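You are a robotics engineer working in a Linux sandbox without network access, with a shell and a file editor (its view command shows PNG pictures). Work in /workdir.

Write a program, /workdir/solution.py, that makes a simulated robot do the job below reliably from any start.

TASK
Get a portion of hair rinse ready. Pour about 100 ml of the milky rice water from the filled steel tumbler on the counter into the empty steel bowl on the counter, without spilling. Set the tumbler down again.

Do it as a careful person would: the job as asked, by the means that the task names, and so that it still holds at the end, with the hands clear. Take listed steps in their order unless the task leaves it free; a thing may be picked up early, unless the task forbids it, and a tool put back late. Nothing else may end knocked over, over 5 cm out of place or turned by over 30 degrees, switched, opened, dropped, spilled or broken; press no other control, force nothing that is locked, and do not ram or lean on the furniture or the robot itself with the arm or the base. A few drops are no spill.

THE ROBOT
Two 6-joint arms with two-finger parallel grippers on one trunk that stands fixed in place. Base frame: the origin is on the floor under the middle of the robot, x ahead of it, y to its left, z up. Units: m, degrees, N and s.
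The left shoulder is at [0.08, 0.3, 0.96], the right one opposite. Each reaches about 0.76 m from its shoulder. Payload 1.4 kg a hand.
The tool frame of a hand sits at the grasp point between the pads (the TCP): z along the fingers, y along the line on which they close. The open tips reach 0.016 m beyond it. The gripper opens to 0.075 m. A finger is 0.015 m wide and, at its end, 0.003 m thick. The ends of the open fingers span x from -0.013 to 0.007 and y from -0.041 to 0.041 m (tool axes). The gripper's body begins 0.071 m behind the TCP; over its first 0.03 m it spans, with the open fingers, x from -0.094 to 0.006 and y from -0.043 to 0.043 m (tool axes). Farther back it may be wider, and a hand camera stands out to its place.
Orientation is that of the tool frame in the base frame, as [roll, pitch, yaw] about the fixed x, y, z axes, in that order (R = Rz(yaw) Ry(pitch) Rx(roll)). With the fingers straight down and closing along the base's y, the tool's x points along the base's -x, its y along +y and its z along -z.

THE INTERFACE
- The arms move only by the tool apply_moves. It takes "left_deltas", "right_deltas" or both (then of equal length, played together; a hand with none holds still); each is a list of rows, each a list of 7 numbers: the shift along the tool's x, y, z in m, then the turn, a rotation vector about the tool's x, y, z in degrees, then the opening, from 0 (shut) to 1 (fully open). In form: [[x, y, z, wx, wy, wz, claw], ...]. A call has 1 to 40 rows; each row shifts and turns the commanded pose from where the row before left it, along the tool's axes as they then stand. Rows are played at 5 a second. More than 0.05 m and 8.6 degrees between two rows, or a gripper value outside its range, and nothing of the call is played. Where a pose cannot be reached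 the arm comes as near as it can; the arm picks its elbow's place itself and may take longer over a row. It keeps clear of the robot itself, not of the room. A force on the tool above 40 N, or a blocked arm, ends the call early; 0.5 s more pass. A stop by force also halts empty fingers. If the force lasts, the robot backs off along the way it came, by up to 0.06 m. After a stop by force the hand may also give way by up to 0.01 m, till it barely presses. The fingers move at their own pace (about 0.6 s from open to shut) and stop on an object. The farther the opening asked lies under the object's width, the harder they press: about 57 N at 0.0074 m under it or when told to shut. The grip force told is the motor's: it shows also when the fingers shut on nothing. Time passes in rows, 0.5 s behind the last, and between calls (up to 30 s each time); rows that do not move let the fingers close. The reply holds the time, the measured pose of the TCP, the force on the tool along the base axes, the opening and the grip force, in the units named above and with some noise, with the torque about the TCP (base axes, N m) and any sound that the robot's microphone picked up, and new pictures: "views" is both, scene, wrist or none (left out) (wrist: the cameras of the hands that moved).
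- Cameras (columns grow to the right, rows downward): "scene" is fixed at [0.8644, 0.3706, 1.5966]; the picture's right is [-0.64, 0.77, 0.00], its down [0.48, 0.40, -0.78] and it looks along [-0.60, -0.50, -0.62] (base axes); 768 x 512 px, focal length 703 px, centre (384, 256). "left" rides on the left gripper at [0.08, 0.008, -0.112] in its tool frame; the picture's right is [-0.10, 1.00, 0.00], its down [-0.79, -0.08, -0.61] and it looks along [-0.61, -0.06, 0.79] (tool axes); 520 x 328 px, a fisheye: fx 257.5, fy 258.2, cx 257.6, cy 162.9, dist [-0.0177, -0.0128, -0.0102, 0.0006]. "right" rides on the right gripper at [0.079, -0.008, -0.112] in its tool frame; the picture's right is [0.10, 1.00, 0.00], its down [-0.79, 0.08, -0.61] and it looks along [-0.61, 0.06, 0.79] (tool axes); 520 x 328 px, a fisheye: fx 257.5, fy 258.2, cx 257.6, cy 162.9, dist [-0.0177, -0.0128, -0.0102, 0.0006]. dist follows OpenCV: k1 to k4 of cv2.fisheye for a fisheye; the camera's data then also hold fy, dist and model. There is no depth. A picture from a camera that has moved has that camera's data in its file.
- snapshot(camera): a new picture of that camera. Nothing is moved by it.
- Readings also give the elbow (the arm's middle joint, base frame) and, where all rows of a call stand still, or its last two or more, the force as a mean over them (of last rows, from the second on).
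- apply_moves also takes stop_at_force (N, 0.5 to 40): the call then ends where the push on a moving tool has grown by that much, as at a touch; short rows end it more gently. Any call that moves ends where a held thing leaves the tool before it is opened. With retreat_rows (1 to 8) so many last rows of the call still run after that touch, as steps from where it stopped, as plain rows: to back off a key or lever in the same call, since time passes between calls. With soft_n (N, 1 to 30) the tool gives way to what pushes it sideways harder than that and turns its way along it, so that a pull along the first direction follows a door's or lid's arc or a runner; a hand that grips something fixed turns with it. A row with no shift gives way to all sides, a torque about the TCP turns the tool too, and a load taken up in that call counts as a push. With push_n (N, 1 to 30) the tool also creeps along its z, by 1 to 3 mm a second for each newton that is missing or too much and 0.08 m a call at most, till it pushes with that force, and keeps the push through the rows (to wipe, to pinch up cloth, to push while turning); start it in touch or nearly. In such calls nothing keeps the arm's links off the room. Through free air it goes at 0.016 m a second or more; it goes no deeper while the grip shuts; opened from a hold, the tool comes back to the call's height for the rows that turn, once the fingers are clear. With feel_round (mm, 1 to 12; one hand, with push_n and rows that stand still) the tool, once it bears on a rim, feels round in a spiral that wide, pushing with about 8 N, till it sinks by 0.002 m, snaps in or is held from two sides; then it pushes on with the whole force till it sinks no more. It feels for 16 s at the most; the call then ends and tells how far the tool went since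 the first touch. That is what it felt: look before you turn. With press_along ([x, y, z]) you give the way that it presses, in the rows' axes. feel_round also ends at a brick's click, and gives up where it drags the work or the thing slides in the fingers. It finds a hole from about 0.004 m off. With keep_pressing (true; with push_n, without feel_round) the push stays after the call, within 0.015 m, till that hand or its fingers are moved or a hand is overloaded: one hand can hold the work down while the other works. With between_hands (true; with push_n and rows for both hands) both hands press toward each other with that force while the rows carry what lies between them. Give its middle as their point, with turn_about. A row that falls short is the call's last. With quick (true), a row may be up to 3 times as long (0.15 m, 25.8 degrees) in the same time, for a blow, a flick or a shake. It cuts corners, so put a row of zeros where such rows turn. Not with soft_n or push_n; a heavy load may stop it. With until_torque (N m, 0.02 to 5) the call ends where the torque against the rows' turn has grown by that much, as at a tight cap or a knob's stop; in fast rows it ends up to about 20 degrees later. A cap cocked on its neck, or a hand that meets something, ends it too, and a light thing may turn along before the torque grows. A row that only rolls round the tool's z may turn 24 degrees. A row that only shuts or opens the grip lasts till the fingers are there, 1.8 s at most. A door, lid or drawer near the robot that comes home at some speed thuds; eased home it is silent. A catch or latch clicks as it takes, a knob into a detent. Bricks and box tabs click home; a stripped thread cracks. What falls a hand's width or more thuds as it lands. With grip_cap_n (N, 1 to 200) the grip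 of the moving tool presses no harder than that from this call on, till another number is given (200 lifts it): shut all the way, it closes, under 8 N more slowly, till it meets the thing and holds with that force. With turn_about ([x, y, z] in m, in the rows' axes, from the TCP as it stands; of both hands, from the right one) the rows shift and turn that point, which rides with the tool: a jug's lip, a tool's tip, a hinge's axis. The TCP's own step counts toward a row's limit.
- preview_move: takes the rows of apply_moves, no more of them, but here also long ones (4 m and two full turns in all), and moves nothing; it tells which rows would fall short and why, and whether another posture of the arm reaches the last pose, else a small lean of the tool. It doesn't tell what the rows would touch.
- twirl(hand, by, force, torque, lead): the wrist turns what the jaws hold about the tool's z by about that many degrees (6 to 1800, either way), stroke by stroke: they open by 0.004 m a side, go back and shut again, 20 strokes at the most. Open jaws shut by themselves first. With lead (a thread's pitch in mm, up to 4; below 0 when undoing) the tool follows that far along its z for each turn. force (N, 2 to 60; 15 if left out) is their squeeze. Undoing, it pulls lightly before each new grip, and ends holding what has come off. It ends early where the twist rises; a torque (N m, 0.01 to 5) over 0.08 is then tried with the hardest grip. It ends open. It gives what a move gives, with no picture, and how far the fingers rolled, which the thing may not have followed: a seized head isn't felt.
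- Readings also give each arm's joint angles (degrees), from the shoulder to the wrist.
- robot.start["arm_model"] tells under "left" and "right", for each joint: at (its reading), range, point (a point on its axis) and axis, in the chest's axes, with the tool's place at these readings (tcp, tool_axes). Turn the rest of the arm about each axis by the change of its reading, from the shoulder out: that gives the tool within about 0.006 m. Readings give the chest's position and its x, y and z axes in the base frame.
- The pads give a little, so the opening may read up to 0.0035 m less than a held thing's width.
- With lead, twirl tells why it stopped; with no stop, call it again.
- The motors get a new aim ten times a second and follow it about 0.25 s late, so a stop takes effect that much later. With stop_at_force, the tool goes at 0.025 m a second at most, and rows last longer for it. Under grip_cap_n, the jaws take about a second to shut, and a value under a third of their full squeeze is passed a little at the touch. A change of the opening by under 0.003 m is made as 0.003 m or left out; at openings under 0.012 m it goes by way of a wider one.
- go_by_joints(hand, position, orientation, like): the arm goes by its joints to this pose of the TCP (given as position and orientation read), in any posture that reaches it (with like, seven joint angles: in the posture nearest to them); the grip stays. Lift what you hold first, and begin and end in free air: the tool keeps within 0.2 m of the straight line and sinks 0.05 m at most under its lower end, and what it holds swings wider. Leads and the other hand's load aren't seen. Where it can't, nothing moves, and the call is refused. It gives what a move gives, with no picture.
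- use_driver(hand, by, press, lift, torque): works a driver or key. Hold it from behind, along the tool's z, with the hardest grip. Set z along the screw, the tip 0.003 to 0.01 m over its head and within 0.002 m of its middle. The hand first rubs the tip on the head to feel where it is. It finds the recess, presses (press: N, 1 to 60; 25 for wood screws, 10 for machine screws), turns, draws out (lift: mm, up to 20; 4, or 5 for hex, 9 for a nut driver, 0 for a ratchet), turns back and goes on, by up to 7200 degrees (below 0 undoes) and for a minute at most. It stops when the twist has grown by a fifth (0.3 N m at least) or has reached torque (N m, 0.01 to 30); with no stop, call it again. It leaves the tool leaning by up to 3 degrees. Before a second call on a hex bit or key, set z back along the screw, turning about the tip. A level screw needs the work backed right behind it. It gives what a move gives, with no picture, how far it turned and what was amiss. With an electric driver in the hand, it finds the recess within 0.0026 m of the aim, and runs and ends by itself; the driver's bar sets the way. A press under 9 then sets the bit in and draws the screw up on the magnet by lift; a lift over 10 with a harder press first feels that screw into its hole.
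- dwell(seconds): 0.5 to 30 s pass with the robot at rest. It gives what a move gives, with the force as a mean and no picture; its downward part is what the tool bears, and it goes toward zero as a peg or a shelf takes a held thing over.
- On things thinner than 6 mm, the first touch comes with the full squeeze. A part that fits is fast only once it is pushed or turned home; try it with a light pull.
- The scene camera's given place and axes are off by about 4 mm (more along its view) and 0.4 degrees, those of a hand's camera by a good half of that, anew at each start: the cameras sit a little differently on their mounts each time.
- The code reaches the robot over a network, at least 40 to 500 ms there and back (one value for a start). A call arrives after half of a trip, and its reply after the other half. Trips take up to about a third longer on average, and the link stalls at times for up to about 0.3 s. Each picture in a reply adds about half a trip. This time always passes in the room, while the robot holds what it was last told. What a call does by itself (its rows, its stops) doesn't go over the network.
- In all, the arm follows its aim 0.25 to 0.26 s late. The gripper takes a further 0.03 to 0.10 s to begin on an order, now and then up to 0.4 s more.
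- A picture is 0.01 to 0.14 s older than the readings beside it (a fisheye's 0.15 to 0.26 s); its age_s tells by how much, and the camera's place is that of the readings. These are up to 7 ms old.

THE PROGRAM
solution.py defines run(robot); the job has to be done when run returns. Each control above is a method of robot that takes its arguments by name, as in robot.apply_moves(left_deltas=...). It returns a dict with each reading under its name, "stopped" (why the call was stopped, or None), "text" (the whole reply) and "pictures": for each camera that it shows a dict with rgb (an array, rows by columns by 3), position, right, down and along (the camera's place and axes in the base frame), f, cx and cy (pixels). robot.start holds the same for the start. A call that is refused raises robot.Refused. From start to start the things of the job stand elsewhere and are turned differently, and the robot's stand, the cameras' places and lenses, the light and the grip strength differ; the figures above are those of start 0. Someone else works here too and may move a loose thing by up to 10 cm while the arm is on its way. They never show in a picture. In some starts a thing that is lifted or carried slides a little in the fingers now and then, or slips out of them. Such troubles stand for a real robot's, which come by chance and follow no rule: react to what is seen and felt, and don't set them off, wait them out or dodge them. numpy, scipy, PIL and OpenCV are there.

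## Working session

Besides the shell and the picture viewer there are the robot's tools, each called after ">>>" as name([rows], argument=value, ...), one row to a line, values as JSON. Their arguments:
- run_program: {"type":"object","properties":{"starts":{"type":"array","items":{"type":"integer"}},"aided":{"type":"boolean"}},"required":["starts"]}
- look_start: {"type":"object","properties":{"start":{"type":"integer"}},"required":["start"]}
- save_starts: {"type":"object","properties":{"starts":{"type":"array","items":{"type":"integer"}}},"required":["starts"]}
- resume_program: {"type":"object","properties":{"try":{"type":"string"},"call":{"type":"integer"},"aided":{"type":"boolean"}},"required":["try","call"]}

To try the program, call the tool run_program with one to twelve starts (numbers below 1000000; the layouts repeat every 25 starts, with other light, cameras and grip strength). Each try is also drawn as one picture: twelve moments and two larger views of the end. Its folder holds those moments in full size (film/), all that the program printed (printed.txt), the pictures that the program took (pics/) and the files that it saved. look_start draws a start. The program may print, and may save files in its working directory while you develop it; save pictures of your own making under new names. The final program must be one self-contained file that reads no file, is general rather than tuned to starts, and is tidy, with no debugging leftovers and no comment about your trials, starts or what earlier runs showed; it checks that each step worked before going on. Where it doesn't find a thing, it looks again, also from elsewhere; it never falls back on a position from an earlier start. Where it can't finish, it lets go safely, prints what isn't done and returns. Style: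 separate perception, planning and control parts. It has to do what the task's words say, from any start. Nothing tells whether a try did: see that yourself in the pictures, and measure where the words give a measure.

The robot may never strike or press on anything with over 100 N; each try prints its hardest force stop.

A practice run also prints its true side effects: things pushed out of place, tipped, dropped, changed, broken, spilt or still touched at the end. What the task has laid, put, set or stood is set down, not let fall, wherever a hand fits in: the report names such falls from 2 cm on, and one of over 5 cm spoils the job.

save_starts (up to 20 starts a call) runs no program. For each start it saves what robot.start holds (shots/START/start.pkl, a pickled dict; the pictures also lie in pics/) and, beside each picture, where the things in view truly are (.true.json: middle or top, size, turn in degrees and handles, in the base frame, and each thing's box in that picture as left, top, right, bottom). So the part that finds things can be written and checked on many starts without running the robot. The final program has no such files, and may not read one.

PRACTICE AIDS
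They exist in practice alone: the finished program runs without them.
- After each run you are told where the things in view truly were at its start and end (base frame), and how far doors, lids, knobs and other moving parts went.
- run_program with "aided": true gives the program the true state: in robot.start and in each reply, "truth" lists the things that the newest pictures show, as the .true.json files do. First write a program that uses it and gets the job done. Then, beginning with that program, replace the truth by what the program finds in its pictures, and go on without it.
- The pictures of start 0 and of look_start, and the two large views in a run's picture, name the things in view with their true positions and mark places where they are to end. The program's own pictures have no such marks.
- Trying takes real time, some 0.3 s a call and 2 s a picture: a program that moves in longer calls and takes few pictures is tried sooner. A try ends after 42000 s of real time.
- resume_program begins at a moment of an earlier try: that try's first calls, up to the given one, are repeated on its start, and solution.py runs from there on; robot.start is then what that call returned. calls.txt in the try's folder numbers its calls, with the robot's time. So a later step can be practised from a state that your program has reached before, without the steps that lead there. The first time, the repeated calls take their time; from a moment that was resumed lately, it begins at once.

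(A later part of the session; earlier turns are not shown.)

```bash
cd /workdir; sed -n 860,1317p solution.py
```

```text
    def grip(self, claw):
        self.claw = claw
        self.follow([self.aim], rest=5)

    def look(self):
        """A picture from the hand's camera, without the hand itself."""
        view = View(self.robot.snapshot(camera=self.side)["pictures"][self.side])
        view.swing(self.lean, self.pose.position)
        view.hide_hand(self.pose, self.opening)
        return view


@dataclass
class Hold:
    """How the tumbler lies in the hand, and how the hand pointed and leant when it took it."""
    mouth: Rim
    opening: float
    axes: np.ndarray
    lean: np.ndarray
    sure: bool = True

    def lean_at(self, pose):
        """The lean of the grasp if it has turned along with the hand."""
        turned = pose.axes @ self.axes.T
        return turned @ self.lean @ turned.T


class Job:
    TOLERANCE = 10.0
    SWEEP = [(0.5, 0.1), (0.5, -0.15), (0.5, 0.3), (0.5, -0.38), (0.64, 0.1), (0.64, -0.15)]

    def __init__(self, robot):
        self.robot = robot
        self.arms = {side: Arm(robot, side) for side in SIDES}
        self.arm = None
        self.places = {}
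        self.scene_sights = {}
        self.ruled_out = []
        self.front = np.inf
        self.setbacks = 0
        self.home = None
        self.hold = None
        self.held = None
        self.poured = 0.0
        self.full_pours = 0
        self.unbooked = False

    # ---- the job as a whole ----

    def perform(self):
        self.places = self.read_scene(self.robot.start)
        self.scene_sights = dict(self.places)
        self.front = min([place[0] for place in self.places.values()], default=np.inf)
        for side, arm in self.arms.items():
            arm.rise_to(TUMBLER.top + 0.015)
            arm.travel(parked_pose(side))
        trouble = None
        for _ in range(16):
            try:
                if self.advance():
                    self.use(None)
                    return
            except Trouble as latest:
                trouble = latest
                self.setbacks += 1
                print(f"A step failed: {trouble}.")
                self.make_safe()
        self.use(None)
        raise trouble or Trouble("the portion stays short")

    def advance(self):
        """Gauge the tumbler; unless the portion is complete, take it, pour and put it down."""
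        for vessel in (BOWL, TUMBLER):
            if vessel not in self.places:
                self.seek(vessel)
        if self.unbooked:
            self.gauge()
        if self.poured > PORTION - self.TOLERANCE:
            return True
        self.use(self.choose_arm()[0])
        self.inspect(BOWL, 42, 0.27)
        if self.held is None:
            self.gauge()
        else:
            self.inspect(TUMBLER, 42, 0.21)
        if self.held < 5:
            raise Trouble("the tumbler is empty")
        side, handover = self.choose_arm()
        if side != self.arm.side:
            self.use(side)
            self.inspect(TUMBLER, 42, 0.21)
        self.take()
        if handover is None:
            self.pour()
        self.put_down(handover)
        return False

    def tilts(self):
        """The tilts for the next pour; it goes a little farther for each top-up that has fallen short."""
        held = 1.3 * PORTION if self.held is None else self.held
        look, low, stop = pour_tilts(held, max(held - PORTION + self.poured, 0))
        return look, low, stop + CLING_ANGLE + 1.5 * max(self.full_pours - 1, 0)

    def choose_arm(self):
        """The plan of the arms; where there is none, both vessels are to be looked for anew."""
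        try:
            return plan_arms(self.places[TUMBLER], self.places[BOWL], self.tilts(),
                             ENOUGH_MARGIN + 0.004 * self.setbacks)
        except Trouble:
            self.places.clear()
            raise

    def use(self, side):
        """Make this arm the working one, and park the other."""
        if self.arm is not None and self.arm.side != side:
            self.arm.travel(parked_pose(self.arm.side))
        self.arm = self.arms.get(side)

    def make_safe(self):
        """After trouble: the tumbler on the counter, the hand open and above the vessels."""
        for _ in range(4):
            try:
                if self.hold is not None:
                    self.put_down()
                elif self.arm is not None and self.arm.claw < 1:
                    self.arm.rise_to(TUMBLER.top + 0.06)
                    self.arm.grip(1.0)
                elif self.arm is not None and self.arm.pose.position[2] < TUMBLER.top + 0.02:
                    self.back_away()
                return
            except Trouble as trouble:
                print(f"Getting clear failed: {trouble}.")
        raise Trouble("the hand cannot get clear")

    # ---- finding and gauging ----

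    def scan_scene(self):
        return self.read_scene(self.robot.snapshot(camera="scene"))

    def read_scene(self, reply):
        """Where the fixed camera shows the vessels."""
        view = View(reply["pictures"]["scene"])
        shown = {}
        for vessel in (BOWL, TUMBLER):
            for place in scene_places(view, vessel):
                if any(other == vessel and spacing(place, sight) < 0.02 for other, sight in self.ruled_out):
                    continue
                if BOWL not in shown or not lies_within(view, place, shown[BOWL]):
                    shown[vessel] = place
                    break
        return shown

    def bowl_has_moved(self):
        """Whether the fixed camera shows the bowl at a new place, which is then noted."""
        sight = self.scan_scene().get(BOWL)
        if sight is None or spacing(sight, self.places[BOWL]) > 0.2:
            return False
        earlier = self.scene_sights.get(BOWL, self.places[BOWL])
        self.scene_sights[BOWL] = sight
        if spacing(sight, earlier) < 0.012 or spacing(sight, self.places[BOWL]) < 0.03:
            return False
        self.places[BOWL] = sight
        return True

    def spot(self, view, vessel, near, span):
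        """Find a vessel in a picture of the working hand, and note its place; gives its rim or None.

        A stretched arm hangs lower than it reads, so the rim may seem well above its true height.
        """
        for rim in find_rims(view, vessel, np.r_[near[:2], vessel.top + 0.008], span, rise=0.024, tip=6.0):
            if vessel is BOWL or BOWL not in self.places or not lies_within(view, rim.centre, self.places[BOWL]):
                self.places[vessel] = self.arm.level_by(rim)
                return rim
        return None

    def seek(self, vessel):
        """Find a vessel anew: with the fixed camera, else with a hand's, from one place after another."""
        last = self.places.pop(vessel, None)
        for x, y in ([] if last is None else [last[:2]]) + self.SWEEP:
            shown = self.scan_scene()
            if vessel in shown:
                self.places[vessel] = self.scene_sights[vessel] = shown[vessel]
                return
            target = np.array([x, y, vessel.top])
            self.use("left" if y > 0 else "right")
            self.arm.travel(viewpoint(self.arm.side, self.arm.camera, target, 50, 0.28))
            if self.spot(self.arm.look(), vessel, target, 0.15):
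                return
        self.ruled_out.clear()
        raise Trouble(f"the {vessel.name} is not to be seen standing on the counter")

    def inspect(self, vessel, elevation, distance):
        """Have a close look at a vessel from above; gives the picture and the rim in it."""
        side = self.arm.side
        for _ in range(4):
            self.use(side)
            expected = self.places[vessel]
            target = np.r_[expected[:2], vessel.top]
            self.arm.travel(viewpoint(side, self.arm.camera, target, elevation, distance))
            view = self.arm.look()
            rim = self.spot(view, vessel, target, 0.045) or self.spot(view, vessel, target, 0.13)
            if rim is None:
                self.ruled_out.append((vessel, expected))
                self.seek(vessel)
            elif spacing(self.places[vessel], expected) < 0.035:
                return view, rim
        raise Trouble(f"the {vessel.name} does not show where it is looked for")

    def gauge(self):
        """Read the liquid line in the tumbler, and book what has gone from it in a pour."""
        deep_views = [(66, 0.17), (58, 0.16), (72, 0.19), (62, 0.15), (54, 0.19), (76, 0.16)]
        shallow_views = [(42, 0.21), (54, 0.17), (47, 0.16), (62, 0.17), (37, 0.18), (58, 0.21)]
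        evidences = []
        for elevation, distance in deep_views if self.unbooked or self.poured else shallow_views:
            evidences.append(liquid_line_evidence(*self.inspect(TUMBLER, elevation, distance)))
            depth, distinctness = liquid_depth(evidences)
            if len(evidences) >= 3 and distinctness > 1.8:
                break
        if distinctness < 1.2:
            self.ruled_out.append((TUMBLER, self.places.pop(TUMBLER)))
            raise Trouble("no liquid line shows in the tumbler")
        held = volume_under(depth)
        print(f"The tumbler holds {held:.0f} ml.")
        if self.unbooked:
            self.poured += max(self.held - held, 0)
            self.unbooked = False
        self.held = held

    # ---- handling the tumbler ----

    def take(self):
        """Grasp the tumbler from the side and lift it."""
        arm = self.arm
        heading, _ = plan_grasp(arm.side, self.places[TUMBLER], self.places[BOWL])
        arm.travel(sighting_pose(self.places[TUMBLER], heading))
        if not self.spot(arm.look(), TUMBLER, self.places[TUMBLER], 0.025):
            raise Trouble("the tumbler is no longer where it was")
        if self.bowl_has_moved():
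            raise Trouble("the bowl is no longer where it was")
        place = self.line_up(heading)
        grasp = grasp_pose(place, heading)
        for share in (0.25, 0.55, 0.8):
            arm.move(backed_off(grasp).toward(grasp, share), 0.05, exact=True, rest=0)
        arm.move(grasp, 0.05, exact=True)
        mouth = Rim(arm.pose.local(place) * [1, 0, 1], UP @ arm.pose.axes)
        arm.grip(0.0)
        if not 0.054 < arm.opening < 0.068:
            arm.grip(1.0)
            raise Trouble("the fingers missed the tumbler")
        self.hold = Hold(mouth, arm.opening, arm.pose.axes, arm.lean)
        near_home = self.home is not None and spacing(place, self.home) < 0.03
        self.home = np.r_[self.home[:2], place[2]] if near_home else place
        self.carry(straight_path(arm.aim, taking_weight(arm.aim), 0.05))

    def line_up(self, heading):
        """Bring the open hand down squarely in front of the tumbler; gives the place that its outline shows."""
        arm, place = self.arm, self.places[TUMBLER]
        above, before = (backed_off(grasp_pose(place, heading), rise) for rise in (0.07, 0.008))
        arm.follow(straight_path(arm.aim, above) + straight_path(above, before))
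        for _ in range(4):
            expected, place = place, standing_tumbler(arm.look(), place, heading)
            if place is None:
                break
            if np.linalg.norm(place - expected) < 0.01:
                return place
            arm.move(backed_off(grasp_pose(place, heading)), 0.05, exact=True)
        raise Trouble("the tumbler is not in front of the fingers")

    def carry(self, path, rest=2):
        """Follow a path of aims with the tumbler, and feel whether it is still held as before."""
        try:
            self.arm.follow([self.arm.within_reach(aim) for aim in path], rest)
        finally:
            self.feel_hold()

    def carry_to(self, target, speed=0.1, rest=2):
        self.carry(straight_path(self.arm.aim, self.arm.allowing_for_lag(target), speed, 22.0), rest)

    def carry_across(self, target):
        """Take the tumbler to another part of the counter."""
        bowl = self.places[BOWL]
        counter = max(self.home[2] - TUMBLER.height, bowl[2] - BOWL.height)
        self.front = min(self.front, bowl[0], self.home[0])
        path = carrying_path(self.arm.side, self.arm.pose, target, self.hold.mouth, bowl, counter, self.front)
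        self.carry([self.arm.allowing_for_lag(pose) for pose in path], rest=1)

    def feel_hold(self):
        """Notice from the opening a loss of the tumbler, or a slide.

        Where it narrows, the squeeze has driven the tapered wall up between the fingers, and the
        mouth tips away from the hand. Where it widens, the tumbler has dropped some way.
        """
        hold, opening = self.hold, self.arm.opening
        if opening < 0.045:
            self.hold = None
            if not self.unbooked:
                self.held = None
            raise Trouble("the tumbler slipped from the fingers")
        narrowing = hold.opening - opening
        if narrowing < -0.0012:
            self.doubt_hold()
        elif abs(narrowing) > 0.0005:
            centre = hold.mouth.centre + narrowing / (4 * TAPER) * hold.mouth.normal
            tipping = turn([0, 1, 0], 900 * max(narrowing, 0))
            hold.mouth = Rim(tipping @ centre, tipping @ hold.mouth.normal)
            hold.opening = opening

    def doubt_hold(self):
        if self.hold.sure:
            self.hold.sure = False
            raise Trouble("the tumbler has shifted in the fingers")

    def mouth(self):
        """The held tumbler's rim in the base frame."""
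        pose = self.arm.pose
        return Rim(pose.carry(self.hold.mouth.centre), pose.axes @ self.hold.mouth.normal)

    def tilt(self):
        return angle_between(self.mouth().normal, UP)

    def look_past_tumbler(self):
        """See how the tumbler has rolled between the fingers; gives the picture without it."""
        view, pose, expected = self.arm.look(), self.arm.pose, self.mouth()
        seen, score = fit_tumbler(view, expected, pose.axes[:, 1], (0.006, 0.003, 0.008), 4.0)
        if (score < 0.48 or angle_between(seen.normal, expected.normal) > 6
                or abs((seen.centre - expected.centre) @ expected.normal) > 0.01):
            self.doubt_hold()
        rolling = align(self.hold.mouth.normal, seen.normal @ pose.axes)
        self.hold.mouth = Rim(rolling @ self.hold.mouth.centre, rolling @ self.hold.mouth.normal)
        view.hide(tumbler_points(self.mouth()))
        return view

    def see_bowl(self, spans, levelling=False):
        """Find the bowl past the held tumbler; gives how far it is from where it was expected, or None.

        With levelling, its rim also tells how the hand leans, which is weighed against the lean at the grasp.
        """
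        view, expected, pivot = self.look_past_tumbler(), self.places[BOWL], self.arm.pose.position
        for span in spans:
            for rim in find_rims(view, BOWL, expected, span, tip=6.0 if levelling else 3.0):
                place = pivot + align(rim.normal, UP) @ (rim.centre - pivot)
                place[2] = max(place[2], self.home[2] - TUMBLER.height + BOWL.height)
                self.places[BOWL] = place
                if levelling:
                    self.arm.level_by(rim)
                    self.arm.lean_toward(self.hold.lean_at(self.arm.pose), 0.5)
                return spacing(place, expected)
        return None

    def pouring_pose(self, pour, tilt, high=0.0):
        return pour.pose(self.hold.mouth, self.places[BOWL], tilt, high)

    def choose_pour(self, tilts, like=None):
        pour, margin = plan_pour(self.arm.side, self.hold.mouth, self.places[BOWL], tilts, like)
        if margin < LEAST_MARGIN:
            raise Trouble("the bowl is out of this arm's reach")
        return pour

    def approach_bowl(self, tilts):
        """Bring the tumbler over the bowl by the hand's camera, tilted short of pouring; gives the way to pour."""
        look, low, _ = tilts
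        pour = self.choose_pour(tilts)
        self.carry_across(self.pouring_pose(pour, 0.0, 1.0))
        for high in (1.0, 1.0, 1.3, 1.0, 1.3):
            self.carry_to(self.pouring_pose(pour, look, high))
            offset = self.see_bowl((0.04, 0.13), levelling=True)
            if offset is None:
                self.bowl_has_moved()
            elif offset < 0.025:
                self.carry_to(self.pouring_pose(pour, min(low, look + 8), high - 0.3), 0.05)
                if self.see_bowl((0.02,)) is not None:
                    return pour
                self.carry_to(self.pouring_pose(pour, look, high), 0.05, rest=0)
            pour = self.choose_pour(tilts, like=pour)
        raise Trouble("the bowl does not show from the carrying hand")

    def tilt_path(self, pour, start, end, rate):
        """Aims that tilt the tumbler over the bowl at so many degrees a second."""
        tilts = np.linspace(start, end, max(int(np.ceil(5 * abs(end - start) / rate)), 3) + 1)[1:]
        return [self.arm.allowing_for_lag(self.pouring_pose(pour, tilt)) for tilt in tilts]

    def pour(self):
        """Tilt the tumbler till it can hold no more than is to stay in it, let it drain and right it.

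        A slide need not show in the opening, so the hold is looked at once more before any liquid runs.
        """
        tilts = look, low, stop = self.tilts()
        pour = self.approach_bowl(tilts)
        self.carry_to(self.pouring_pose(pour, low, 0.15), 0.05, rest=0)
        self.carry_to(self.pouring_pose(pour, low), 0.03, rest=0)
        try:
            self.look_past_tumbler()
            self.unbooked = True
            nearly = max(stop - 5, low + 2)
            self.carry(self.tilt_path(pour, low, nearly, 6.0), rest=0)
            self.carry(self.tilt_path(pour, nearly, stop, 4.0), rest=5)
            if self.tilt() < stop - 0.6:
                self.carry(self.tilt_path(pour, self.tilt(), stop, 2.0), rest=3)
            self.carry([self.arm.aim], rest=4)
        finally:
            if self.hold is not None:
                back = self.tilt_path(pour, self.tilt(), min(low, self.tilt() - 20), 15.0)
                rising = [pose.shifted(min(0.004 * count, 0.018) * UP) for count, pose in enumerate(back, 1)]
                self.carry(rising, rest=10)
        self.carry_to(self.pouring_pose(pour, look, 1.0), 0.06)
        if self.see_bowl((0.03,)) is None and self.bowl_has_moved():
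            print("The bowl was moved around the time of pouring; some of the portion may have missed it.")
        self.full_pours += 1

    def put_down(self, wanted=None):
        """Stand the tumbler on the counter, where it came from unless told otherwise, and let go.

        An unsure hold is reckoned as one by the very rim, and is carried no farther than need be.
        """
        arm = self.arm
        arm.lean_toward(self.hold.lean)
        if not self.hold.sure:
            self.hold.mouth = Rim(np.zeros(3), self.hold.mouth.normal)
            if spacing(arm.pose.position, self.places[BOWL]) > 0.15:
                wanted = np.r_[arm.pose.position[:2], self.home[2]]
        self.home, heading = plan_setting_down(arm.side, self.home if wanted is None else wanted, self.places[BOWL])
        if spacing(self.mouth().centre, self.home) > 0.03:
            self.carry_across(standing_pose(self.hold.mouth, self.home + 0.03 * UP, heading))
        for height in (0.025, 0.012):
            self.carry_to(standing_pose(self.hold.mouth, self.home + height * UP, heading), 0.04, rest=1)
        self.lower_onto_counter()
        self.places[TUMBLER] = self.mouth().centre
        self.hold = None
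        arm.grip(1.0)
        self.back_away()

    def lower_onto_counter(self):
        """Lower the aim step by step till the hand stops following it, then ease off."""
        arm = self.arm
        heights = [arm.pose.position[2]]
        while len(heights) < 3 or heights[-3] - heights[-1] > 0.0025:
            if len(heights) > 24:
                raise Trouble("the tumbler does not meet the counter")
            self.carry([arm.aim.shifted(-step * UP) for step in (0.002, 0.004)], rest=1)
            heights.append(arm.pose.position[2])
        self.carry([arm.aim.shifted(step * UP) for step in (0.003, 0.006)], rest=0)

    def back_away(self):
        """Draw the open fingers back from the tumbler, then up."""
        arm = self.arm
        behind = backed_off(arm.aim, 0.015)
        above = behind.shifted(max(TUMBLER.top + 0.065 - behind.position[2], 0) * UP)
        arm.follow(straight_path(arm.aim, behind, 0.06) + straight_path(behind, above), rest=0)


def run(robot):
    job = Job(robot)
    try:
        job.perform()
        print(f"Done: about {job.poured:.0f} ml are in the bowl, and the tumbler stands on the counter.")
    except Trouble as trouble:
        print(f"Not done: {trouble}. About {job.poured:.0f} ml of {PORTION:.0f} are known to be in the bowl.")
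```

>>> run_program(starts=[506,507,509,510,511,512,513,515,516,519,522,524])

```text
start 506: the program ran to its end; ended at 203 s after 85 calls; force stops 0; side effects: none; picture: runs/026_start506/film.png
truly, at the start (base frame, m): steel tumbler middle [0.594, -0.1, 0.928], turned 119.0 degrees; steel bowl middle [0.604, 0.122, 0.906], turned -86.0 degrees; top drawer unit drawer middle [0.752, -0.125, 0.755], slid to 0.0 (shut 0.0, open 0.475); right pot cupboard door middle [0.554, 0.351, 0.475], turned to 0.0 degrees (shut 0.0, open 94.0)
truly, at the end (base frame, m): steel tumbler middle [0.601, -0.049, 0.928], turned 116.0 degrees; steel bowl middle [0.604, 0.122, 0.906], turned -86.0 degrees
truly, parts that move: top drawer unit drawer slides from 0 (shut) to 475 (open) mm: 0 at the start, 0 to 0 on the way, 0 at the end; right pot cupboard door turns from 0 (shut) to 94 (open) degrees: 0 at the start, 0 to 0 on the way, 0 at the end; second drawer unit drawer slides from 0 (shut) to 475 (open) mm: 0 at the start, 0 to 0 on the way, 0 at the end
The tumbler holds 131 ml.
The tumbler holds 30 ml.
Done: about 102 ml are in the bowl, and the tumbler stands on the counter.

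start 507: the program ran to its end; ended at 290 s after 120 calls; force stops 0; side effects: none; picture: runs/026_start507/film.png
truly, at the start (base frame, m): steel tumbler middle [0.518, -0.184, 0.928], turned -175.0 degrees; steel bowl middle [0.571, 0.171, 0.906], turned -42.0 degrees; top drawer unit drawer middle [0.702, -0.375, 0.755], slid to 0.0 (shut 0.0, open 0.475); second drawer unit drawer middle [0.702, -0.375, 0.605], slid to 0.0 (shut 0.0, open 0.475)
truly, at the end (base frame, m): steel tumbler middle [0.514, -0.132, 0.928], turned -172.0 degrees; steel bowl middle [0.571, 0.171, 0.906], turned -42.0 degrees
truly, parts that move: top drawer unit drawer slides from 0 (shut) to 475 (open) mm: 0 at the start, 0 to 0 on the way, 0 at the end; second drawer unit drawer slides from 0 (shut) to 475 (open) mm: 0 at the start, 0 to 0 on the way, 0 at the end; kitchen scale tare button slides from 0 (shut) to 2 (open) mm: -0 at the start, -0 to -0 on the way, -0 at the end
The tumbler holds 133 ml.
A step failed: the tumbler has shifted in the fingers.
The tumbler holds 34 ml.
Done: about 99 ml are in the bowl, and the tumbler stands on the counter.

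start 509: the program ran to its end; ended at 169 s after 65 calls; force stops 0; side effects: none; picture: runs/026_start509/film.png
truly, at the start (base frame, m): steel tumbler middle [0.473, -0.17, 0.928], turned -162.0 degrees; steel bowl middle [0.395, 0.213, 0.906], turned -105.0 degrees; top drawer unit drawer middle [0.552, -0.225, 0.755], slid to 0.0 (shut 0.0, open 0.475); kitchen scale tare button middle [0.606, 0.557, 0.899], slid to -0.0 (shut 0.0, open 0.002); second drawer unit drawer middle [0.552, -0.225, 0.605], slid to 0.0 (shut 0.0, open 0.475); right pot cupboard door middle [0.354, 0.251, 0.475], turned to 0.0 degrees (shut 0.0, open 94.0)
truly, at the end (base frame, m): steel tumbler middle [0.483, -0.17, 0.928], turned -162.0 degrees; steel bowl middle [0.395, 0.213, 0.906], turned -105.0 degrees
truly, parts that move: top drawer unit drawer slides from 0 (shut) to 475 (open) mm: 0 at the start, 0 to 0 on the way, 0 at the end; kitchen scale tare button slides from 0 (shut) to 2 (open) mm: -0 at the start, -0 to -0 on the way, -0 at the end; second drawer unit drawer slides from 0 (shut) to 475 (open) mm: 0 at the start, 0 to 0 on the way, 0 at the end; right pot cupboard door turns from 0 (shut) to 94 (open) degrees: 0 at the start, 0 to 0 on the way, 0 at the end
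The tumbler holds 133 ml.
The tumbler holds 37 ml.
Done: about 95 ml are in the bowl, and the tumbler stands on the counter.

start 510: the program ran to its end; ended at 160 s after 56 calls; force stops 0; side effects: none; picture: runs/026_start510/film.png
truly, at the start (base frame, m): steel tumbler middle [0.523, -0.184, 0.928], turned 29.0 degrees; steel bowl middle [0.527, 0.147, 0.906], turned 87.0 degrees; kitchen scale tare button middle [0.706, 0.357, 0.899], slid to -0.0 (shut 0.0, open 0.002); top drawer unit drawer middle [0.652, -0.425, 0.755], slid to 0.0 (shut 0.0, open 0.475); second drawer unit drawer middle [0.652, -0.425, 0.605], slid to 0.0 (shut 0.0, open 0.475); kitchen scale middle [0.79, 0.415, 0.889], turned -88.0 degrees; left pot cupboard door middle [0.454, 0.449, 0.475], turned to 0.0 degrees (shut 0.0, open 94.0)
truly, at the end (base frame, m): steel tumbler middle [0.529, -0.185, 0.928], turned 29.0 degrees; steel bowl middle [0.527, 0.147, 0.906], turned 88.0 degrees
truly, parts that move: kitchen scale tare button slides from 0 (shut) to 2 (open) mm: -0 at the start, -0 to -0 on the way, -0 at the end; top drawer unit drawer slides from 0 (shut) to 475 (open) mm: 0 at the start, 0 to 0 on the way, 0 at the end; second drawer unit drawer slides from 0 (shut) to 475 (open) mm: 0 at the start, 0 to 0 on the way, 0 at the end; left pot cupboard door turns from 0 (shut) to 94 (open) degrees: 0 at the start, 0 to 0 on the way, 0 at the end
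The tumbler holds 131 ml.
The tumbler holds 25 ml.
Done: about 107 ml are in the bowl, and the tumbler stands on the counter.

start 511: the program ran to its end; ended at 232 s after 85 calls; force stops 0; side effects: none; picture: runs/026_start511/film.png
truly, at the start (base frame, m): steel tumbler middle [0.586, -0.221, 0.928], turned 6.0 degrees; steel bowl middle [0.585, 0.18, 0.906], turned 5.0 degrees; top drawer unit drawer middle [0.752, -0.225, 0.755], slid to 0.0 (shut 0.0, open 0.475); right pot cupboard door middle [0.554, 0.251, 0.475], turned to 0.0 degrees (shut 0.0, open 94.0)
truly, at the end (base frame, m): steel tumbler middle [0.58, -0.057, 0.928], turned 22.0 degrees; steel bowl middle [0.585, 0.18, 0.906], turned 5.0 degrees
truly, parts that move: top drawer unit drawer slides from 0 (shut) to 475 (open) mm: 0 at the start, 0 to 0 on the way, 0 at the end; right pot cupboard door turns from 0 (shut) to 94 (open) degrees: 0 at the start, 0 to 0 on the way, 0 at the end; second drawer unit drawer slides from 0 (shut) to 475 (open) mm: 0 at the start, 0 to 0 on the way, 0 at the end; kitchen scale tare button slides from 0 (shut) to 2 (open) mm: -0 at the start, -0 to -0 on the way, -0 at the end
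The tumbler holds 128 ml.
The tumbler holds 29 ml.
Done: about 99 ml are in the bowl, and the tumbler stands on the counter.

start 512: the program ran to its end; ended at 318 s after 124 calls; force stops 0; side effects: none; picture: runs/026_start512/film.png
truly, at the start (base frame, m): steel tumbler middle [0.512, -0.157, 0.928], turned -178.0 degrees; steel bowl middle [0.614, 0.146, 0.906], turned 76.0 degrees; top drawer unit drawer middle [0.702, -0.175, 0.755], slid to 0.0 (shut 0.0, open 0.475); right pot cupboard door middle [0.504, 0.301, 0.475], turned to 0.0 degrees (shut 0.0, open 94.0); second drawer unit drawer middle [0.702, -0.175, 0.605], slid to 0.0 (shut 0.0, open 0.475)
truly, at the end (base frame, m): steel tumbler middle [0.547, -0.098, 0.928], turned -169.0 degrees; steel bowl middle [0.614, 0.146, 0.906], turned 76.0 degrees
truly, parts that move: top drawer unit drawer slides from 0 (shut) to 475 (open) mm: 0 at the start, 0 to 0 on the way, 0 at the end; right pot cupboard door turns from 0 (shut) to 94 (open) degrees: 0 at the start, 0 to 0 on the way, 0 at the end; second drawer unit drawer slides from 0 (shut) to 475 (open) mm: 0 at the start, 0 to 0 on the way, 0 at the end
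The tumbler holds 132 ml.
A step failed: the tumbler has shifted in the fingers.
The tumbler holds 29 ml.
Done: about 103 ml are in the bowl, and the tumbler stands on the counter.

start 513: the program ran to its end; ended at 187 s after 88 calls; force stops 0; side effects: none; picture: runs/026_start513/film.png
truly, at the start (base frame, m): steel tumbler middle [0.361, 0.131, 0.928], turned 57.0 degrees; steel bowl middle [0.401, 0.296, 0.906], turned 156.0 degrees; top drawer unit drawer middle [0.552, -0.225, 0.755], slid to 0.0 (shut 0.0, open 0.475); second drawer unit drawer middle [0.552, -0.225, 0.605], slid to 0.0 (shut 0.0, open 0.475); kitchen scale tare button middle [0.606, 0.557, 0.899], slid to -0.0 (shut 0.0, open 0.002)
truly, at the end (base frame, m): steel tumbler middle [0.37, 0.131, 0.928], turned 53.0 degrees; steel bowl middle [0.401, 0.296, 0.906], turned 156.0 degrees; kitchen scale tare button middle [0.606, 0.557, 0.899], slid to -0.0 (shut 0.0, open 0.002)
truly, parts that move: top drawer unit drawer slides from 0 (shut) to 475 (open) mm: 0 at the start, 0 to 0 on the way, 0 at the end; second drawer unit drawer slides from 0 (shut) to 475 (open) mm: 0 at the start, 0 to 0 on the way, 0 at the end; kitchen scale tare button slides from 0 (shut) to 2 (open) mm: -0 at the start, -0 to -0 on the way, -0 at the end
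The tumbler holds 125 ml.
A step failed: the tumbler has shifted in the fingers.
The tumbler holds 21 ml.
Done: about 103 ml are in the bowl, and the tumbler stands on the counter.

start 515: the program ran to its end; ended at 222 s after 85 calls; force stops 0; side effects: none; picture: runs/026_start515/film.png
truly, at the start (base frame, m): steel tumbler middle [0.586, -0.188, 0.928], turned 137.0 degrees; steel bowl middle [0.594, 0.193, 0.906], turned -22.0 degrees; top drawer unit drawer middle [0.752, -0.125, 0.755], slid to 0.0 (shut 0.0, open 0.475); right pot cupboard door middle [0.554, 0.351, 0.475], turned to 0.0 degrees (shut 0.0, open 94.0)
truly, at the end (base frame, m): steel tumbler middle [0.596, -0.051, 0.928], turned 150.0 degrees; steel bowl middle [0.594, 0.193, 0.906], turned -22.0 degrees
truly, parts that move: top drawer unit drawer slides from 0 (shut) to 475 (open) mm: 0 at the start, 0 to 0 on the way, 0 at the end; right pot cupboard door turns from 0 (shut) to 94 (open) degrees: 0 at the start, 0 to 0 on the way, 0 at the end; second drawer unit drawer slides from 0 (shut) to 475 (open) mm: 0 at the start, 0 to 0 on the way, 0 at the end
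The tumbler holds 128 ml.
The tumbler holds 27 ml.
Done: about 101 ml are in the bowl, and the tumbler stands on the counter.

start 516: the program ran to its end; ended at 133 s after 55 calls; force stops 0; side effects: none; picture: runs/026_start516/film.png
truly, at the start (base frame, m): steel tumbler middle [0.484, -0.02, 0.928], turned -53.0 degrees; steel bowl middle [0.445, 0.149, 0.906], turned 39.0 degrees; top drawer unit drawer middle [0.552, -0.225, 0.755], slid to 0.0 (shut 0.0, open 0.475); second drawer unit drawer middle [0.552, -0.225, 0.605], slid to 0.0 (shut 0.0, open 0.475); right pot cupboard door middle [0.354, 0.251, 0.475], turned to 0.0 degrees (shut 0.0, open 94.0); kitchen scale tare button middle [0.606, 0.557, 0.899], slid to -0.0 (shut 0.0, open 0.002)
truly, at the end (base frame, m): steel tumbler middle [0.489, -0.013, 0.928], turned -49.0 degrees; steel bowl middle [0.445, 0.149, 0.906], turned 39.0 degrees; kitchen scale tare button middle [0.606, 0.557, 0.899], slid to -0.0 (shut 0.0, open 0.002)
truly, parts that move: top drawer unit drawer slides from 0 (shut) to 475 (open) mm: 0 at the start, 0 to 0 on the way, 0 at the end; second drawer unit drawer slides from 0 (shut) to 475 (open) mm: 0 at the start, 0 to 0 on the way, 0 at the end; right pot cupboard door turns from 0 (shut) to 94 (open) degrees: 0 at the start, 0 to 0 on the way, 0 at the end; kitchen scale tare button slides from 0 (shut) to 2 (open) mm: -0 at the start, -0 to -0 on the way, -0 at the end
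The tumbler holds 134 ml.
The tumbler holds 43 ml.
Done: about 91 ml are in the bowl, and the tumbler stands on the counter.

start 519: the program ran to its end; ended at 136 s after 56 calls; force stops 0; side effects: none; picture: runs/026_start519/film.png
truly, at the start (base frame, m): steel tumbler middle [0.583, -0.187, 0.928], turned 104.0 degrees; steel bowl middle [0.466, 0.041, 0.906], turned 169.0 degrees; top drawer unit drawer middle [0.552, -0.225, 0.755], slid to 0.0 (shut 0.0, open 0.475); second drawer unit drawer middle [0.552, -0.225, 0.605], slid to 0.0 (shut 0.0, open 0.475); right pot cupboard door middle [0.354, 0.251, 0.475], turned to 0.0 degrees (shut 0.0, open 94.0); kitchen scale tare button middle [0.606, 0.557, 0.899], slid to -0.0 (shut 0.0, open 0.002)
truly, at the end (base frame, m): steel tumbler middle [0.593, -0.184, 0.928], turned 111.0 degrees; steel bowl middle [0.466, 0.041, 0.906], turned 169.0 degrees; kitchen scale tare button middle [0.606, 0.557, 0.899], slid to -0.0 (shut 0.0, open 0.002)
truly, parts that move: top drawer unit drawer slides from 0 (shut) to 475 (open) mm: 0 at the start, 0 to 0 on the way, 0 at the end; second drawer unit drawer slides from 0 (shut) to 475 (open) mm: 0 at the start, 0 to 0 on the way, 0 at the end; right pot cupboard door turns from 0 (shut) to 94 (open) degrees: 0 at the start, 0 to 0 on the way, 0 at the end; kitchen scale tare button slides from 0 (shut) to 2 (open) mm: -0 at the start, -0 to -0 on the way, -0 at the end; spray button slides from 0 (shut) to 6 (open) mm: -0 at the start, -0 to -0 on the way, -0 at the end
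The tumbler holds 131 ml.
The tumbler holds 37 ml.
Done: about 94 ml are in the bowl, and the tumbler stands on the counter.

start 522: the program ran to its end; ended at 143 s after 57 calls; force stops 0; side effects: none; picture: runs/026_start522/film.png
truly, at the start (base frame, m): steel tumbler middle [0.606, -0.095, 0.928], turned -114.0 degrees; steel bowl middle [0.572, 0.127, 0.906], turned -60.0 degrees; top drawer unit drawer middle [0.652, -0.325, 0.755], slid to 0.0 (shut 0.0, open 0.475); kitchen scale tare button middle [0.706, 0.457, 0.899], slid to -0.0 (shut 0.0, open 0.002); second drawer unit drawer middle [0.652, -0.325, 0.605], slid to 0.0 (shut 0.0, open 0.475); right pot cupboard door middle [0.454, 0.151, 0.475], turned to 0.0 degrees (shut 0.0, open 94.0)
truly, at the end (base frame, m): steel tumbler middle [0.611, -0.093, 0.928], turned -111.0 degrees; steel bowl middle [0.572, 0.126, 0.906], turned -59.0 degrees
truly, parts that move: top drawer unit drawer slides from 0 (shut) to 475 (open) mm: 0 at the start, 0 to 0 on the way, 0 at the end; kitchen scale tare button slides from 0 (shut) to 2 (open) mm: -0 at the start, -0 to -0 on the way, -0 at the end; second drawer unit drawer slides from 0 (shut) to 475 (open) mm: 0 at the start, 0 to 0 on the way, 0 at the end; right pot cupboard door turns from 0 (shut) to 94 (open) degrees: 0 at the start, 0 to 0 on the way, 0 at the end
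The tumbler holds 135 ml.
The tumbler holds 41 ml.
Done: about 95 ml are in the bowl, and the tumbler stands on the counter.

start 524: the program ran to its end; ended at 149 s after 61 calls; force stops 0; side effects: none; picture: runs/026_start524/film.png
truly, at the start (base frame, m): steel tumbler middle [0.471, -0.352, 0.928], turned -147.0 degrees; steel bowl middle [0.503, 0.044, 0.906], turned 11.0 degrees; right pot cupboard door middle [0.354, 0.251, 0.475], turned to 0.0 degrees (shut 0.0, open 94.0); left store cupboard door middle [0.354, -0.661, 0.475], turned to 0.0 degrees (shut 0.0, open 94.0); kitchen scale tare button middle [0.606, 0.557, 0.899], slid to -0.0 (shut 0.0, open 0.002); comb middle [0.7, -0.595, 0.882], turned -4.0 degrees; teaspoon middle [0.68, -0.525, 0.887], turned 7.0 degrees
truly, at the end (base frame, m): steel tumbler middle [0.482, -0.351, 0.928], turned -149.0 degrees; steel bowl middle [0.503, 0.044, 0.906], turned 11.0 degrees; kitchen scale tare button middle [0.606, 0.557, 0.899], slid to -0.0 (shut 0.0, open 0.002)
truly, parts that move: right pot cupboard door turns from 0 (shut) to 94 (open) degrees: 0 at the start, 0 to 0 on the way, 0 at the end; left store cupboard door turns from 0 (shut) to 94 (open) degrees: 0 at the start, 0 to 0 on the way, 0 at the end; kitchen scale tare button slides from 0 (shut) to 2 (open) mm: -0 at the start, -0 to -0 on the way, -0 at the end; top drawer unit drawer slides from 0 (shut) to 475 (open) mm: 0 at the start, 0 to 0 on the way, 0 at the end; spray button slides from 0 (shut) to 6 (open) mm: -0 at the start, -0 to -0 on the way, -0 at the end; second drawer unit drawer slides from 0 (shut) to 475 (open) mm: 0 at the start, 0 to 0 on the way, 0 at the end
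The tumbler holds 127 ml.
The tumbler holds 33 ml.
Done: about 94 ml are in the bowl, and the tumbler stands on the counter.
```

```bash
cd /workdir; cat dev/t_ends2.py; python3 dev/t_ends2.py '026*'; python3 -c "
from PIL import Image
print(Image.open('dev/v.png').size)"
```

```text
import sys; sys.path.insert(0,'/workdir/dev')
from t_shift import *
ims=[]
for d in sorted(glob.glob('/workdir/runs/'+sys.argv[1])):
    v=S.View(pic(d+'/pics/000_scene.png')); b=None
    for f in sorted(glob.glob(d+'/pics/*_scene.png')):
        r=S.scene_places(S.View(pic(f)),S.BOWL)
        if r: b=r[0]; break
    im=cv2.resize(cv2.imread(sorted(glob.glob(d+'/film/*'))[-1]),(768,512),interpolation=cv2.INTER_CUBIC)
    c,h=(np.array([384,256]),384) if b is None else (v.project(b-0.04*S.UP),0.24*v.focal[0]/np.linalg.norm(b-v.eye))
    k=190/h; o=cv2.warpAffine(im,np.array([[k,0,190-c[0]*k],[0,k,150-c[1]*k]]),(380,300),flags=cv2.INTER_CUBIC)
    cv2.putText(o,d.split('start')[-1],(5,20),0,.7,(0,255,0),2); ims.append(o)
while len(ims)%4: ims.append(ims[0]*0)
cv2.imwrite('/workdir/dev/v.png',np.vstack([np.hstack(ims[i:i+4]) for i in range(0,len(ims),4)]))
(1520, 900)
```

View /workdir/dev/v.png

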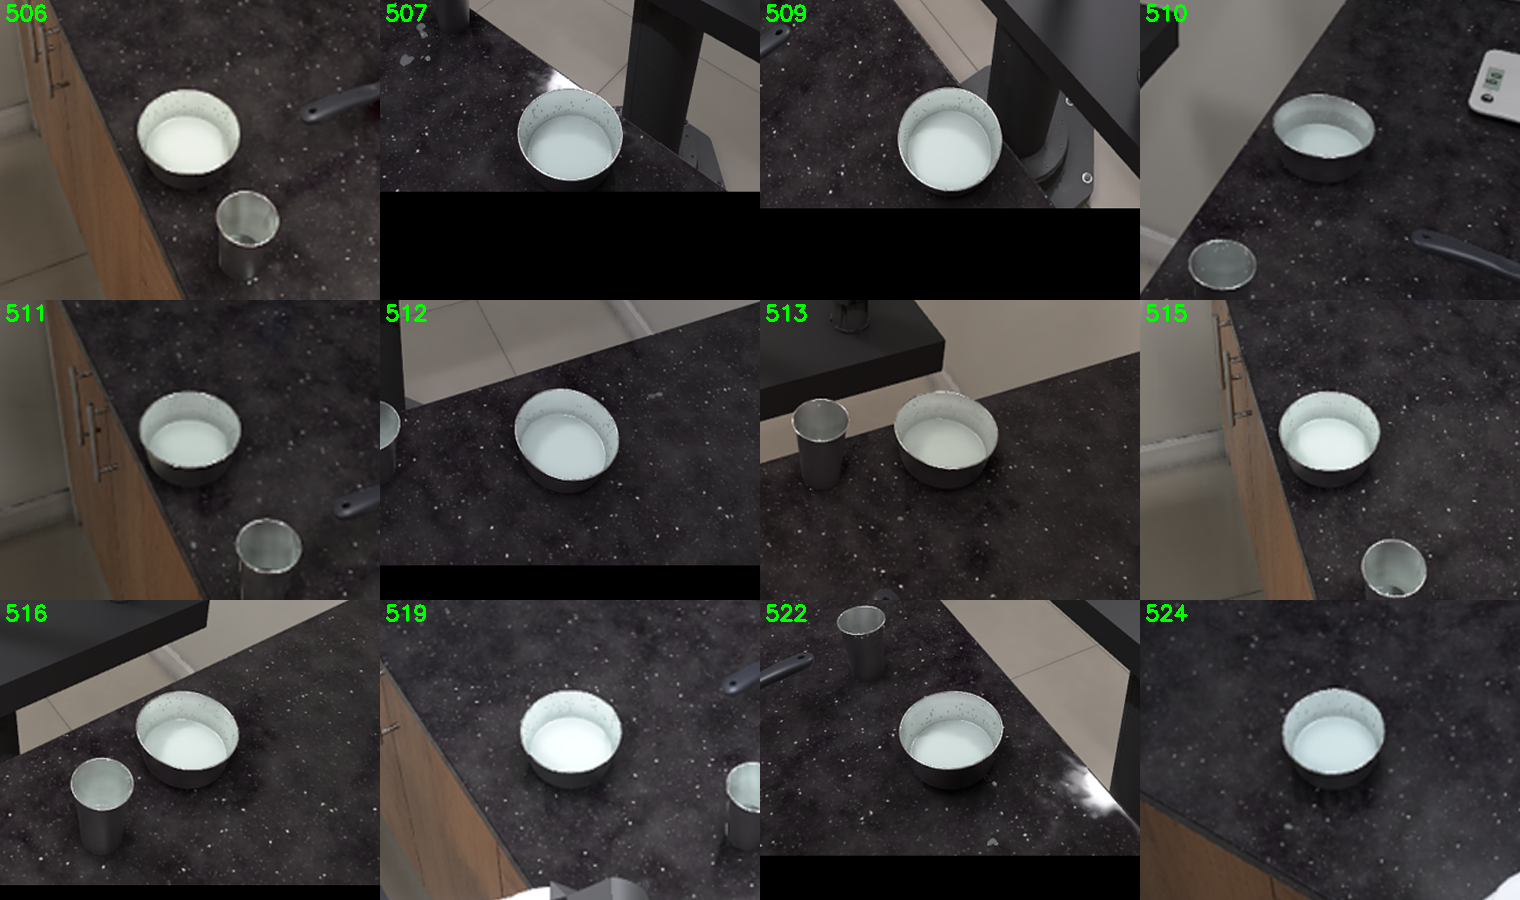

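```bash
cd /workdir; python3 - <<'E'
import cv2,glob,numpy as np
rows=[]
for s in (507,522):
    d=f'runs/026_start{s}'
    a=cv2.imread(d+'/pics/000_scene.png')
    b=cv2.resize(cv2.imread(sorted(glob.glob(d+'/film/*'))[-1]),(768,512),interpolation=cv2.INTER_CUBIC)
    rows.append(np.hstack([a,b]))
cv2.imwrite('dev/start_end.png',np.vstack(rows))
E
```

```text
(no output)
```

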